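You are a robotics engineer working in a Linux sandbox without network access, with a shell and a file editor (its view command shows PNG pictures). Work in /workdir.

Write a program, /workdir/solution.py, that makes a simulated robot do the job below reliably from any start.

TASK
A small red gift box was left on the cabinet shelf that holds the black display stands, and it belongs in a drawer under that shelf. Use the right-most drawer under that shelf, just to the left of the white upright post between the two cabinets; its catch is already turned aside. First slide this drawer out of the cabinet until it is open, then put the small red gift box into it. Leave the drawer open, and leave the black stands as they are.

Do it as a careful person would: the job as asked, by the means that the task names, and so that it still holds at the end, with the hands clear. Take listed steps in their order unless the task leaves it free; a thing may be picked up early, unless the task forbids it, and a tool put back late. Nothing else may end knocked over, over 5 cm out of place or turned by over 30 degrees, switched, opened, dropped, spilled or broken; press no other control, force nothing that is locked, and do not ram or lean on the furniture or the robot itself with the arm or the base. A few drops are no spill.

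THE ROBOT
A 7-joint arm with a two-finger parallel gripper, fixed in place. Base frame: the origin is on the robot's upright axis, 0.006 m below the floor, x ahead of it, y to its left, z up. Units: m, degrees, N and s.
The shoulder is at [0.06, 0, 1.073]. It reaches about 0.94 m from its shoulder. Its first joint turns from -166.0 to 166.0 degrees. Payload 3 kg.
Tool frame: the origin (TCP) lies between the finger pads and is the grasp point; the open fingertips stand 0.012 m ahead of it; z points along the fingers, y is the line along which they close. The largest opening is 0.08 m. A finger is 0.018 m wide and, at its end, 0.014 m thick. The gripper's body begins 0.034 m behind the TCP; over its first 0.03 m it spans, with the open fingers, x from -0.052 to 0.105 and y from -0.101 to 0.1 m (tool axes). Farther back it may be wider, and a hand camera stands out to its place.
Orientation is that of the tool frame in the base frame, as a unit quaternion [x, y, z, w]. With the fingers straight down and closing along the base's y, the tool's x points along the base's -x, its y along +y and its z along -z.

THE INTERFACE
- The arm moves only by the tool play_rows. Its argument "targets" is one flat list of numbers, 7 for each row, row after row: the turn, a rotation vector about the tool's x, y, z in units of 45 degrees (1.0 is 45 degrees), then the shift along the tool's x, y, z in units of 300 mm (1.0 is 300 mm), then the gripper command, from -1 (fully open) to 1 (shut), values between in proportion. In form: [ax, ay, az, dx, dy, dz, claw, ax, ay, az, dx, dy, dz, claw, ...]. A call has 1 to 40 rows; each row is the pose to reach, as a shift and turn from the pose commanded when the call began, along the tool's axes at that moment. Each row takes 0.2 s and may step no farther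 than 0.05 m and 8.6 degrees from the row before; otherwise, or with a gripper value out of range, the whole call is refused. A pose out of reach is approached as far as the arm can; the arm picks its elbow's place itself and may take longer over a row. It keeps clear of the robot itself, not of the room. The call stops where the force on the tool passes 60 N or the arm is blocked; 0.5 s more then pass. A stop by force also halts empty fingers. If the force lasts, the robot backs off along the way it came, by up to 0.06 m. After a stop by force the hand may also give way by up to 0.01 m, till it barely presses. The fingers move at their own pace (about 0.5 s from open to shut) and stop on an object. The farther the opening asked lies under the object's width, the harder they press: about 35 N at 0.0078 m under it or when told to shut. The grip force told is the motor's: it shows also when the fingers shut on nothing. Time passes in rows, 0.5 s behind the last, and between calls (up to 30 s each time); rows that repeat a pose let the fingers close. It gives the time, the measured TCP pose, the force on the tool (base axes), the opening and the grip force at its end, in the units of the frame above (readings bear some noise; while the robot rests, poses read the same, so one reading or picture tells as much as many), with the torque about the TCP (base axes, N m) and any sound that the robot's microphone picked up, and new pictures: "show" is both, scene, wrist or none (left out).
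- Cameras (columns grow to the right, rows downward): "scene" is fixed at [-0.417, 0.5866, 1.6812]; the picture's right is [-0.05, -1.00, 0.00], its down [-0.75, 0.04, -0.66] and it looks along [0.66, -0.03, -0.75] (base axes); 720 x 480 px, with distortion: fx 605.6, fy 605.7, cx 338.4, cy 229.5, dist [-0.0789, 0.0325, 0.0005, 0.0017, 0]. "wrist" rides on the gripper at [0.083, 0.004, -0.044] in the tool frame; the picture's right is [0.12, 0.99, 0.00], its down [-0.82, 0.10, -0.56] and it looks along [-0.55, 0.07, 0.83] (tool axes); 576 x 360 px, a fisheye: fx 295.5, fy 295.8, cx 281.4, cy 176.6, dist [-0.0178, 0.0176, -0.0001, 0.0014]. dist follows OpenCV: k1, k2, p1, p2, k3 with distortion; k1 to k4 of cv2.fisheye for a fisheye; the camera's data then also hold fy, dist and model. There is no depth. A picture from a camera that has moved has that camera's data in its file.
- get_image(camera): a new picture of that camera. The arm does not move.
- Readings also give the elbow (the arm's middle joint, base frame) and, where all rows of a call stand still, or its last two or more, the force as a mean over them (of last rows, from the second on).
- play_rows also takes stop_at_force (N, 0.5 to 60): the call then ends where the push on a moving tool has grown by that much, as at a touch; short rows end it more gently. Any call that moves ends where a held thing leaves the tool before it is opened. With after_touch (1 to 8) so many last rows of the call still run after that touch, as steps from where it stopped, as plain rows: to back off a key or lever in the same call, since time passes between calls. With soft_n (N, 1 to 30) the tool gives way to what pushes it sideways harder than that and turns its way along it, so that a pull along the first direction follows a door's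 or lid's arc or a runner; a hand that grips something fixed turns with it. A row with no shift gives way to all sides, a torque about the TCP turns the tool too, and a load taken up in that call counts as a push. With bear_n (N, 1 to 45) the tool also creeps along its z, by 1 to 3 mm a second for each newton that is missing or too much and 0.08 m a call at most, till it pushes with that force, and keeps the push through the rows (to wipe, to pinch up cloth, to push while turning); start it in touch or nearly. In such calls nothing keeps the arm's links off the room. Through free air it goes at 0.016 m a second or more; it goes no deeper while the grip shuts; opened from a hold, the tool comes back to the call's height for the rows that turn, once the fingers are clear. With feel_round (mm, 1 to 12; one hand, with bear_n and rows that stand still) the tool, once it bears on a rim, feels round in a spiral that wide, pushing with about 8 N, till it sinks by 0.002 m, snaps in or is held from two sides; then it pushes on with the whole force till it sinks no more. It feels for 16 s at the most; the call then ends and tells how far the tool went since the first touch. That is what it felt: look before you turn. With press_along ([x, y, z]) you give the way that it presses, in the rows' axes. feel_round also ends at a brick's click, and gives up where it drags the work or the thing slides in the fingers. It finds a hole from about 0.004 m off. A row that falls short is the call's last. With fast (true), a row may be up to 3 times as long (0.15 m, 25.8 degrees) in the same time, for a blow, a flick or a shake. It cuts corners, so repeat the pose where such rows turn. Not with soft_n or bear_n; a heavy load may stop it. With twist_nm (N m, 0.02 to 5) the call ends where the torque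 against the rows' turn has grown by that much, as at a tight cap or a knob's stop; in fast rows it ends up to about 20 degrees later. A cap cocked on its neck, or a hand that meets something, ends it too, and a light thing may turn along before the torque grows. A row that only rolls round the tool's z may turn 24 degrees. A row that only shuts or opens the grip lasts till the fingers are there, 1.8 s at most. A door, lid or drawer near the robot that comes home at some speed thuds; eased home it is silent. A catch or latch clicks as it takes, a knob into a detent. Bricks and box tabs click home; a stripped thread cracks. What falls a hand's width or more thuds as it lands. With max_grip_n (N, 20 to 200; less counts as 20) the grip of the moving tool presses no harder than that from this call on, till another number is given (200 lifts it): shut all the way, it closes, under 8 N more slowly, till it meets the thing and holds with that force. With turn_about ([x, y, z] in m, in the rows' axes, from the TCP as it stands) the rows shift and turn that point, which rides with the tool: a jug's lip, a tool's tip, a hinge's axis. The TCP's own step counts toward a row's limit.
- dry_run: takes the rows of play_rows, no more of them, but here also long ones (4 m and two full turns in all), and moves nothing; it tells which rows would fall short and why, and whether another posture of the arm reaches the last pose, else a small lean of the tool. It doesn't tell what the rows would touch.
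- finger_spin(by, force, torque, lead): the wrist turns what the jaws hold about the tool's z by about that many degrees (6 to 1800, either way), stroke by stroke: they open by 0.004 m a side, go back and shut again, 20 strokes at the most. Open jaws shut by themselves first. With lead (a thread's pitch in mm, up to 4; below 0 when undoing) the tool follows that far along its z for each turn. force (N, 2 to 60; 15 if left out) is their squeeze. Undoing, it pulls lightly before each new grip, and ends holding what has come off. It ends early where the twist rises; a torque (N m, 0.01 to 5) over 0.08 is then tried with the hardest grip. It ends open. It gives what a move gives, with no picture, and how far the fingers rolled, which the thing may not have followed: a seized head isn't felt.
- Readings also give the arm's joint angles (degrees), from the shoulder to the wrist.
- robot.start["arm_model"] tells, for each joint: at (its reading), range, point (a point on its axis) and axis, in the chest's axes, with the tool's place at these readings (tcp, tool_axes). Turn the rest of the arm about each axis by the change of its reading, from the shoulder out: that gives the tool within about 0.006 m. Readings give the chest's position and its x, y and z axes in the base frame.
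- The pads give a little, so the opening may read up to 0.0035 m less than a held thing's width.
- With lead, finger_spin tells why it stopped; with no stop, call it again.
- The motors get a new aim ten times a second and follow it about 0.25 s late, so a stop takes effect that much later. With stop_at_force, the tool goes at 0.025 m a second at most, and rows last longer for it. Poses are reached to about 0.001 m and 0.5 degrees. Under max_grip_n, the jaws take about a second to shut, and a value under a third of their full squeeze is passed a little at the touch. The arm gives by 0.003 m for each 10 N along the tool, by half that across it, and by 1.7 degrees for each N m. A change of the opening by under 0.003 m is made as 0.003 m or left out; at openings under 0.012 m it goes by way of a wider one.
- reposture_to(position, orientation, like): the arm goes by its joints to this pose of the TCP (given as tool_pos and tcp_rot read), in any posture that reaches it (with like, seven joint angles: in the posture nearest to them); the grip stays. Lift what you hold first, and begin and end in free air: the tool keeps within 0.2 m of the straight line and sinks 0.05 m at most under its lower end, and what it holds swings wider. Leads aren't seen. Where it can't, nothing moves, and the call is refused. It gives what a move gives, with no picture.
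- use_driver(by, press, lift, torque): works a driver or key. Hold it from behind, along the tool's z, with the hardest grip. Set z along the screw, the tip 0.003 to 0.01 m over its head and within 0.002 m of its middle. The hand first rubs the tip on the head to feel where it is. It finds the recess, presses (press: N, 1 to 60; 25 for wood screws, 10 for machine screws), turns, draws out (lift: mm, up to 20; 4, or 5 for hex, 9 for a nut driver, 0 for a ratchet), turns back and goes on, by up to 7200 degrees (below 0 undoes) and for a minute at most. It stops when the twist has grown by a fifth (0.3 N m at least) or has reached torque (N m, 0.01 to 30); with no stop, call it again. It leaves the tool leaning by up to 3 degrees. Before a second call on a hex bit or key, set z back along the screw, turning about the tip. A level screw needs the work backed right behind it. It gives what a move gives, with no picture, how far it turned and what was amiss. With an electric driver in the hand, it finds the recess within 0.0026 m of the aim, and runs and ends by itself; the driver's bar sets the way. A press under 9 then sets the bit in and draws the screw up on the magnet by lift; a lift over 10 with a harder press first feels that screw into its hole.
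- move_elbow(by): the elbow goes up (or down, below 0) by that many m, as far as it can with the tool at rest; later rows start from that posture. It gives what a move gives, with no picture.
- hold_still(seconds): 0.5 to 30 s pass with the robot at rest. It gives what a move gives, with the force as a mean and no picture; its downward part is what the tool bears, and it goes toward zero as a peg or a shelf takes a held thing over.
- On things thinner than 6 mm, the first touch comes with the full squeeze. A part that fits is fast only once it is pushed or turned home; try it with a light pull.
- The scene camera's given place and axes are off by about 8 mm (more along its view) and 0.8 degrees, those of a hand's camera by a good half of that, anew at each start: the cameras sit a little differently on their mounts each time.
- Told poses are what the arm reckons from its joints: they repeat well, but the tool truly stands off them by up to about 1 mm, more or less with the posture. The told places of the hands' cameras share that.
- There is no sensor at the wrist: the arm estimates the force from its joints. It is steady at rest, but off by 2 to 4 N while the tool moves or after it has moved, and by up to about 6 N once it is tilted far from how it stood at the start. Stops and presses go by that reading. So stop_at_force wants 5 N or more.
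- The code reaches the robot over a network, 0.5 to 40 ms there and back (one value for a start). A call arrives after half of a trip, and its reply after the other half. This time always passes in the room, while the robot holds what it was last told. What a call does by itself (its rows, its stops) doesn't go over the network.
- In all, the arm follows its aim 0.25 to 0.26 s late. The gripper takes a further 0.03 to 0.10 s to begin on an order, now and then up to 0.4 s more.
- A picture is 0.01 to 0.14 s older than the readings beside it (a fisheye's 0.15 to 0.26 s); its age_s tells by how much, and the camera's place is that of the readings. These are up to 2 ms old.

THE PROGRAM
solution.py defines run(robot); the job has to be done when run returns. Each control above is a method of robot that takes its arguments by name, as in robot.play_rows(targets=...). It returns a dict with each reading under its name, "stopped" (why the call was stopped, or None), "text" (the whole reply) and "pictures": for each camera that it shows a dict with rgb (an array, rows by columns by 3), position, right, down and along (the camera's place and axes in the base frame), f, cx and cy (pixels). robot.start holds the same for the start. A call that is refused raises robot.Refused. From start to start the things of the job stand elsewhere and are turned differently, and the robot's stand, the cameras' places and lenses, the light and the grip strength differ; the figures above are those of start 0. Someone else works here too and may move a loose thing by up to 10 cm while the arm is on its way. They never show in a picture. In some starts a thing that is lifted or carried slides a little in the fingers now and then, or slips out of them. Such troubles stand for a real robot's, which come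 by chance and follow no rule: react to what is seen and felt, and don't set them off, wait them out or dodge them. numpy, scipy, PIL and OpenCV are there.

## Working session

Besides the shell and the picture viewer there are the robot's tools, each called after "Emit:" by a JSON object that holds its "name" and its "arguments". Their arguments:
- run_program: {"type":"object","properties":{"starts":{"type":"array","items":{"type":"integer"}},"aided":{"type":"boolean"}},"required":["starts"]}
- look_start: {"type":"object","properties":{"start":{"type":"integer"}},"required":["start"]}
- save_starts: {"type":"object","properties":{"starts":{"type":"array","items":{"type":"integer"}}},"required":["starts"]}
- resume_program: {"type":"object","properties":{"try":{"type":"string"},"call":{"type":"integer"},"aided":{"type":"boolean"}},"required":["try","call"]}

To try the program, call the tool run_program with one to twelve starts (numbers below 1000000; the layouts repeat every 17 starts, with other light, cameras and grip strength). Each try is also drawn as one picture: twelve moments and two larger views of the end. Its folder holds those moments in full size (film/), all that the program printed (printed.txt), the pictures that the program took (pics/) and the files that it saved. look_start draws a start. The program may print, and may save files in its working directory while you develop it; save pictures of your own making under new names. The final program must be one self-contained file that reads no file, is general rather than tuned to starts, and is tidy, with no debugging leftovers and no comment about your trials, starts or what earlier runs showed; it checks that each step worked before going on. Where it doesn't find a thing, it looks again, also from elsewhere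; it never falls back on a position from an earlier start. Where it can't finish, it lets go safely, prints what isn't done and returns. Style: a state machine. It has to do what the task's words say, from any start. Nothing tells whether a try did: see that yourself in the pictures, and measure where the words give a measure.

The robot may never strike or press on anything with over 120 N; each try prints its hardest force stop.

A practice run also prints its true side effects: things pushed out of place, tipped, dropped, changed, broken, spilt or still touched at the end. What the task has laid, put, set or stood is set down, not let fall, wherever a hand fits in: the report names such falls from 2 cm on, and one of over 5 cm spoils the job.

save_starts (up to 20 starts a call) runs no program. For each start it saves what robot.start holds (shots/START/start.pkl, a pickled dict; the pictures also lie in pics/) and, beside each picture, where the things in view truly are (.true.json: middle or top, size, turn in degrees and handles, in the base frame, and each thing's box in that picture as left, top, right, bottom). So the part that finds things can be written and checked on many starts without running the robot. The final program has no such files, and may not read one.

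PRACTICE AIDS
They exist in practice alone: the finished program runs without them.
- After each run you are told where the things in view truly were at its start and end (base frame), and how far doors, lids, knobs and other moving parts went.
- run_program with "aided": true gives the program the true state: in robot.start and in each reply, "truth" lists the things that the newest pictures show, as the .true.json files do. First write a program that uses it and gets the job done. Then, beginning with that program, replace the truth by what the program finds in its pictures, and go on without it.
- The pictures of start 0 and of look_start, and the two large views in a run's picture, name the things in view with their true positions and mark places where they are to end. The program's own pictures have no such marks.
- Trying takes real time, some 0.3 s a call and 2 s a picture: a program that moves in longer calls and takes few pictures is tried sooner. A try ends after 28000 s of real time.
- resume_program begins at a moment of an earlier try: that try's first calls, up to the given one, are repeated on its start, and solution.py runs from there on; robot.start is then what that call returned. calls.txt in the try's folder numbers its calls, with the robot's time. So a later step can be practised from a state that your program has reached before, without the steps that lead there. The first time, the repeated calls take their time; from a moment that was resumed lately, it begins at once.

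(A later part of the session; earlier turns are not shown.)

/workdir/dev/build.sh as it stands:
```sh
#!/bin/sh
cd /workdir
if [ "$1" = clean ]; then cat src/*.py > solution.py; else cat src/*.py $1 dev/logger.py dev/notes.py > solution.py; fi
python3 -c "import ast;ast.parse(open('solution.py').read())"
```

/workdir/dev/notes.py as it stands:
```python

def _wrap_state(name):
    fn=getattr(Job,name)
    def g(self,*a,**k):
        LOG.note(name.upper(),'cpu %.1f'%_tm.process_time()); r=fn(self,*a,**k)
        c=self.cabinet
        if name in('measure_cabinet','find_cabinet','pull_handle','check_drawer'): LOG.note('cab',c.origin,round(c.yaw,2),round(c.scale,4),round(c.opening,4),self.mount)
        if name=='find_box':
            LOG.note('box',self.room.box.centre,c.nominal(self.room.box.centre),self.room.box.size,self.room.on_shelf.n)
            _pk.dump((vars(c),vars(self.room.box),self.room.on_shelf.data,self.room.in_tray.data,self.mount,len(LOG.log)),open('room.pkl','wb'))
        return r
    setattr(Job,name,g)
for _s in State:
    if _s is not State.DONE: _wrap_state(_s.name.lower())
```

Emit:
{"name": "run_program", "arguments": {"starts": [168,172,151,170], "aided": true}}

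```text
start 168: the program ran to its end; ended at 119 s after 70 calls; force stops 0; side effects: none; picture: runs/029_start168/film.png
truly, at the start (base frame, m): short cabinet fourth drawer middle [0.477, 0.641, 0.921], slid to 0.0 (shut 0.0, open 0.261); gift box middle [0.365, 0.642, 1.111], turned 26.0 degrees; long cabinet first glass door middle [0.829, 0.089, 1.363], slid to -0.0 (shut 0.0, open 0.815); long cabinet second glass door middle [0.848, 0.046, 1.363], slid to 0.8025 (shut 0.0, open 0.825); bag of wadding middle [0.614, 0.407, 1.094]; picture frame middle [0.773, 0.416, 1.378], turned -48.0 degrees; picture frame middle [0.772, 0.417, 1.413], turned -48.0 degrees; picture frame middle [0.774, 0.419, 1.39], turned -49.0 degrees; picture frame middle [0.775, 0.417, 1.401], turned -49.0 degrees; picture frame middle [0.775, 0.416, 1.435], turned -49.0 degrees; picture frame middle [0.777, 0.417, 1.424], turned -49.0 degrees; picture frame middle [0.776, 0.418, 1.447], turned -49.0 degrees; long cabinet first drawer catch middle [0.608, 0.282, 0.995], turned to -0.0 degrees (shut 0.0, open 90.0)
truly, at the end (base frame, m): short cabinet fourth drawer middle [0.281, 0.47, 0.921], slid to 0.2595 (shut 0.0, open 0.261); gift box middle [0.328, 0.443, 0.937], turned -4.0 degrees; short cabinet fourth drawer top [0.301, 0.487, 0.885], turned -49.0 degrees; short cabinet fourth drawer catch middle [0.403, 0.519, 1.038], turned to 90.0 degrees (shut 0.0, open 90.0); leather purse middle [0.294, 0.556, 0.928], turned -47.0 degrees; leather purse middle [0.211, 0.484, 0.893], turned -49.0 degrees; leather purse middle [0.291, 0.555, 0.911], turned -47.0 degrees; display stand middle [0.478, 0.608, 1.101], turned -50.0 degrees; leather purse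 middle [0.294, 0.554, 0.893], turned -48.0 degrees; display stand middle [0.353, 0.756, 1.101], turned -50.0 degrees; plate easel middle [0.489, 0.655, 1.446], turned -59.0 degrees; short cabinet third drawer catch middle [0.172, 0.784, 0.995], turned to -0.0 degrees (shut 0.0, open 90.0); brass wall plate middle [0.484, 0.652, 1.496], turned -59.0 degrees; bag of wadding middle [0.614, 0.407, 1.094]; display stand middle [0.552, 0.675, 1.101], turned -47.0 degrees
truly, parts that move: short cabinet fourth drawer slides from 0 (shut) to 261 (open) mm: 0 at the start, 0 to 261.1 on the way, 259.5 at the end; long cabinet first glass door slides from 0 (shut) to 815 (open) mm: -0 at the start, -0 to -0 on the way, -0 at the end; long cabinet second glass door slides from 0 (shut) to 825 (open) mm: 802.5 at the start, 802.5 to 802.5 on the way, 802.5 at the end; long cabinet first drawer catch turns from 0 (shut) to 90 (open) degrees: -0 at the start, -0 to -0 on the way, -0 at the end; short cabinet fourth drawer catch turns from 0 (shut) to 90 (open) degrees: 90 at the start, 90 to 90 on the way, 90 at the end; short cabinet third drawer catch turns from 0 (shut) to 90 (open) degrees: -0 at the start, -0 to -0 on the way, -0 at the end; short cabinet third drawer slides from 0 (shut) to 261 (open) mm: 0 at the start, 0 to 0 on the way, 0 at the end; long cabinet first drawer slides from 0 (shut) to 261 (open) mm: 0 at the start, 0 to 0 on the way, 0 at the end
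Done: the drawer is 100% open and the box is in it.

start 172: the program ran to its end; ended at 112 s after 69 calls; force stops 0; side effects: none; picture: runs/029_start172/film.png
truly, at the start (base frame, m): short cabinet fourth drawer middle [0.491, -0.631, 0.841], slid to 0.0 (shut 0.0, open 0.24); gift box middle [0.52, -0.441, 1.019], turned 54.0 degrees; plate easel middle [0.505, -0.641, 1.323], turned -146.0 degrees; short cabinet fourth drawer catch middle [0.375, -0.568, 0.949], turned to 90.0 degrees (shut 0.0, open 90.0); display stand middle [0.513, -0.569, 1.009], turned -139.0 degrees; brass wall plate middle [0.502, -0.637, 1.369], turned -146.0 degrees; display stand middle [0.652, -0.453, 1.009], turned -137.0 degrees; short cabinet third drawer catch middle [0.608, -0.344, 0.909], turned to -0.0 degrees (shut 0.0, open 90.0); display stand middle [0.573, -0.645, 1.009], turned -137.0 degrees
truly, at the end (base frame, m): short cabinet fourth drawer middle [0.325, -0.459, 0.841], slid to 0.239 (shut 0.0, open 0.24); gift box middle [0.301, -0.508, 0.855], turned -6.0 degrees; short cabinet fourth drawer top [0.342, -0.476, 0.807], turned -136.0 degrees; short cabinet fourth drawer catch middle [0.375, -0.568, 0.949], turned to 90.0 degrees (shut 0.0, open 90.0); leather purse middle [0.404, -0.466, 0.847], turned -134.0 degrees; display stand middle [0.513, -0.569, 1.009], turned -139.0 degrees; leather purse middle [0.334, -0.394, 0.815], turned -136.0 degrees; leather purse middle [0.403, -0.463, 0.831], turned -134.0 degrees; leather purse middle [0.402, -0.466, 0.815], turned -135.0 degrees; plate easel middle [0.505, -0.641, 1.323], turned -146.0 degrees; short cabinet third drawer catch middle [0.608, -0.344, 0.909], turned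 to -0.0 degrees (shut 0.0, open 90.0); display stand middle [0.652, -0.453, 1.009], turned -137.0 degrees; display stand middle [0.573, -0.645, 1.009], turned -137.0 degrees; bag of wadding middle [0.283, -0.767, 1.0]; brass wall plate middle [0.502, -0.637, 1.369], turned -146.0 degrees; display stand middle [0.71, -0.517, 1.009], turned -136.0 degrees
truly, parts that move: short cabinet fourth drawer slides from 0 (shut) to 240 (open) mm: 0 at the start, 0 to 239.8 on the way, 239 at the end; short cabinet fourth drawer catch turns from 0 (shut) to 90 (open) degrees: 90 at the start, 90 to 90 on the way, 90 at the end; short cabinet third drawer catch turns from 0 (shut) to 90 (open) degrees: -0 at the start, -0 to -0 on the way, -0 at the end; short cabinet third drawer slides from 0 (shut) to 240 (open) mm: 0 at the start, 0 to 0 on the way, 0 at the end; long cabinet first drawer catch turns from 0 (shut) to 90 (open) degrees: -0 at the start, -0 to -0 on the way, -0 at the end; long cabinet first drawer slides from 0 (shut) to 240 (open) mm: 0 at the start, 0 to 0 on the way, 0 at the end
Done: the drawer is 100% open and the box is in it.

start 151: the program ran to its end; ended at 115 s after 68 calls; force stops 0; side effects: none; picture: runs/029_start151/film.png
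truly, at the start (base frame, m): short cabinet fourth drawer middle [0.477, 0.641, 0.921], slid to 0.0 (shut 0.0, open 0.261); gift box middle [0.365, 0.642, 1.111], turned 26.0 degrees; bag of wadding middle [0.614, 0.407, 1.094]; long cabinet first drawer catch middle [0.608, 0.282, 0.995], turned to -0.0 degrees (shut 0.0, open 90.0); picture frame middle [0.773, 0.416, 1.378], turned -48.0 degrees; picture frame middle [0.774, 0.419, 1.39], turned -49.0 degrees; picture frame middle [0.775, 0.417, 1.401], turned -49.0 degrees; picture frame middle [0.772, 0.417, 1.413], turned -48.0 degrees; picture frame middle [0.777, 0.417, 1.424], turned -49.0 degrees; short cabinet fourth drawer catch middle [0.403, 0.519, 1.038], turned to 90.0 degrees (shut 0.0, open 90.0); long cabinet first glass door middle [0.829, 0.089, 1.363], slid to -0.0 (shut 0.0, open 0.815); film roll middle [0.815, 0.432, 1.282], turned -52.0 degrees; plate easel middle [0.489, 0.655, 1.446], turned -59.0 degrees; display stand middle [0.478, 0.608, 1.101], turned -50.0 degrees; long cabinet second glass door middle [0.848, 0.046, 1.363], slid to 0.8025 (shut 0.0, open 0.825); roll cradle middle [0.817, 0.435, 1.145], turned -52.0 degrees
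truly, at the end (base frame, m): short cabinet fourth drawer middle [0.281, 0.47, 0.921], slid to 0.2603 (shut 0.0, open 0.261); gift box middle [0.327, 0.443, 0.937], turned -15.0 degrees; short cabinet fourth drawer top [0.3, 0.487, 0.885], turned -49.0 degrees; short cabinet fourth drawer catch middle [0.403, 0.519, 1.038], turned to 90.0 degrees (shut 0.0, open 90.0); leather purse middle [0.294, 0.556, 0.928], turned -47.0 degrees; leather purse middle [0.211, 0.483, 0.893], turned -49.0 degrees; leather purse middle [0.291, 0.554, 0.911], turned -47.0 degrees; display stand middle [0.478, 0.608, 1.101], turned -50.0 degrees; leather purse middle [0.293, 0.554, 0.893], turned -48.0 degrees; display stand middle [0.353, 0.756, 1.101], turned -50.0 degrees; plate easel middle [0.489, 0.655, 1.446], turned -59.0 degrees; short cabinet third drawer catch middle [0.172, 0.784, 0.995], turned to -0.0 degrees (shut 0.0, open 90.0); bag of wadding middle [0.614, 0.407, 1.094]; brass wall plate middle [0.484, 0.652, 1.496], turned -59.0 degrees
truly, parts that move: short cabinet fourth drawer slides from 0 (shut) to 261 (open) mm: 0 at the start, 0 to 261.1 on the way, 260.3 at the end; long cabinet first drawer catch turns from 0 (shut) to 90 (open) degrees: -0 at the start, -0 to -0 on the way, -0 at the end; short cabinet fourth drawer catch turns from 0 (shut) to 90 (open) degrees: 90 at the start, 90 to 90 on the way, 90 at the end; long cabinet first glass door slides from 0 (shut) to 815 (open) mm: -0 at the start, -0 to -0 on the way, -0 at the end; long cabinet second glass door slides from 0 (shut) to 825 (open) mm: 802.5 at the start, 802.5 to 802.5 on the way, 802.5 at the end; short cabinet third drawer catch turns from 0 (shut) to 90 (open) degrees: -0 at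 the start, -0 to -0 on the way, -0 at the end; short cabinet third drawer slides from 0 (shut) to 261 (open) mm: 0 at the start, 0 to 0 on the way, 0 at the end; long cabinet first drawer slides from 0 (shut) to 261 (open) mm: 0 at the start, 0 to 0 on the way, 0 at the end
Done: the drawer is 100% open and the box is in it.

start 170: the program ran to its end; ended at 117 s after 70 calls; force stops 0; side effects: none; picture: runs/029_start170/film.png
truly, at the start (base frame, m): short cabinet fourth drawer middle [0.244, 0.738, 0.826], slid to 0.0 (shut 0.0, open 0.232); gift box middle [0.115, 0.796, 0.995], turned 40.0 degrees; bag of wadding middle [0.37, 0.533, 0.98]; long cabinet first drawer catch middle [0.367, 0.422, 0.892], turned to -0.0 degrees (shut 0.0, open 90.0); picture frame middle [0.511, 0.544, 1.232], turned -47.0 degrees; picture frame middle [0.511, 0.547, 1.243], turned -48.0 degrees; picture frame middle [0.513, 0.545, 1.253], turned -48.0 degrees; picture frame middle [0.51, 0.545, 1.263], turned -47.0 degrees; long cabinet first glass door middle [0.567, 0.255, 1.218], slid to -0.0 (shut 0.0, open 0.724); picture frame middle [0.514, 0.545, 1.273], turned -48.0 degrees; picture frame middle [0.513, 0.544, 1.283], turned -48.0 degrees; film roll middle [0.537, 0.57, 1.147], turned -50.0 degrees; picture frame middle [0.513, 0.546, 1.293], turned -47.0 degrees; picture frame middle [0.514, 0.546, 1.304], turned -47.0 degrees; long cabinet second glass door middle [0.571, 0.232, 1.218], slid to 0.7334 (shut 0.0, open 0.733); roll cradle middle [0.54, 0.572, 1.025], turned -50.0 degrees
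truly, at the end (base frame, m): short cabinet fourth drawer middle [0.072, 0.583, 0.826], slid to 0.2314 (shut 0.0, open 0.232); gift box middle [0.111, 0.56, 0.84], turned 0.0 degrees; short cabinet fourth drawer top [0.09, 0.598, 0.794], turned -48.0 degrees; short cabinet fourth drawer catch middle [0.18, 0.628, 0.93], turned to 90.0 degrees (shut 0.0, open 90.0); leather purse middle [0.083, 0.659, 0.832], turned -46.0 degrees; leather purse middle [0.01, 0.594, 0.801], turned -48.0 degrees; leather purse middle [0.08, 0.658, 0.817], turned -46.0 degrees; leather purse middle [0.082, 0.657, 0.801], turned -47.0 degrees; plate easel middle [0.254, 0.751, 1.292], turned -58.0 degrees; display stand middle [0.259, 0.765, 0.991], turned -49.0 degrees; polish bottle middle [0.018, 0.896, 1.0], turned -93.0 degrees; short cabinet third drawer catch middle [-0.03, 0.86, 0.892], turned to -0.0 degrees (shut 0.0, open 90.0); display stand middle [0.145, 0.895, 0.991], turned -49.0 degrees; bag of wadding middle [0.37, 0.533, 0.98]; brass wall plate middle [0.25, 0.749, 1.337], turned -58.0 degrees; display stand middle [0.323, 0.819, 0.991], turned -48.0 degrees
truly, parts that move: short cabinet fourth drawer slides from 0 (shut) to 232 (open) mm: 0 at the start, 0 to 232.1 on the way, 231.4 at the end; long cabinet first drawer catch turns from 0 (shut) to 90 (open) degrees: -0 at the start, -0 to -0 on the way, -0 at the end; long cabinet first glass door slides from 0 (shut) to 724 (open) mm: -0 at the start, -0 to -0 on the way, -0 at the end; long cabinet second glass door slides from 0 (shut) to 733 (open) mm: 733.4 at the start, 733.4 to 733.4 on the way, 733.4 at the end; short cabinet fourth drawer catch turns from 0 (shut) to 90 (open) degrees: 90 at the start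, 90 to 90 on the way, 90 at the end; short cabinet third drawer catch turns from 0 (shut) to 90 (open) degrees: -0 at the start, -0 to -0 on the way, -0 at the end; short cabinet third drawer slides from 0 (shut) to 232 (open) mm: 0 at the start, 0 to 0 on the way, 0 at the end; long cabinet first drawer slides from 0 (shut) to 232 (open) mm: 0 at the start, 0 to 0 on the way, 0 at the end
Done: the drawer is 100% open and the box is in it.
```

```bash
cd /workdir && sh dev/build.sh clean && cmp solution.py runs/027_start173/solution.py && echo "identical to the tested file"; grep -c -E "LOG\b|_pk|truth|pickle" solution.py; grep -n "^import\|^from\|^def run" solution.py; python3 -c "import solution"
```

```text
identical to the tested file
0
7:import itertools
8:from collections import Counter
9:from contextlib import suppress
10:from dataclasses import dataclass, replace
11:from enum import Enum, auto
12:from functools import cached_property
14:import cv2
15:import numpy as np
16:from scipy.spatial import cKDTree
17:from scipy.spatial.transform import Rotation
1606:def run(robot):
```

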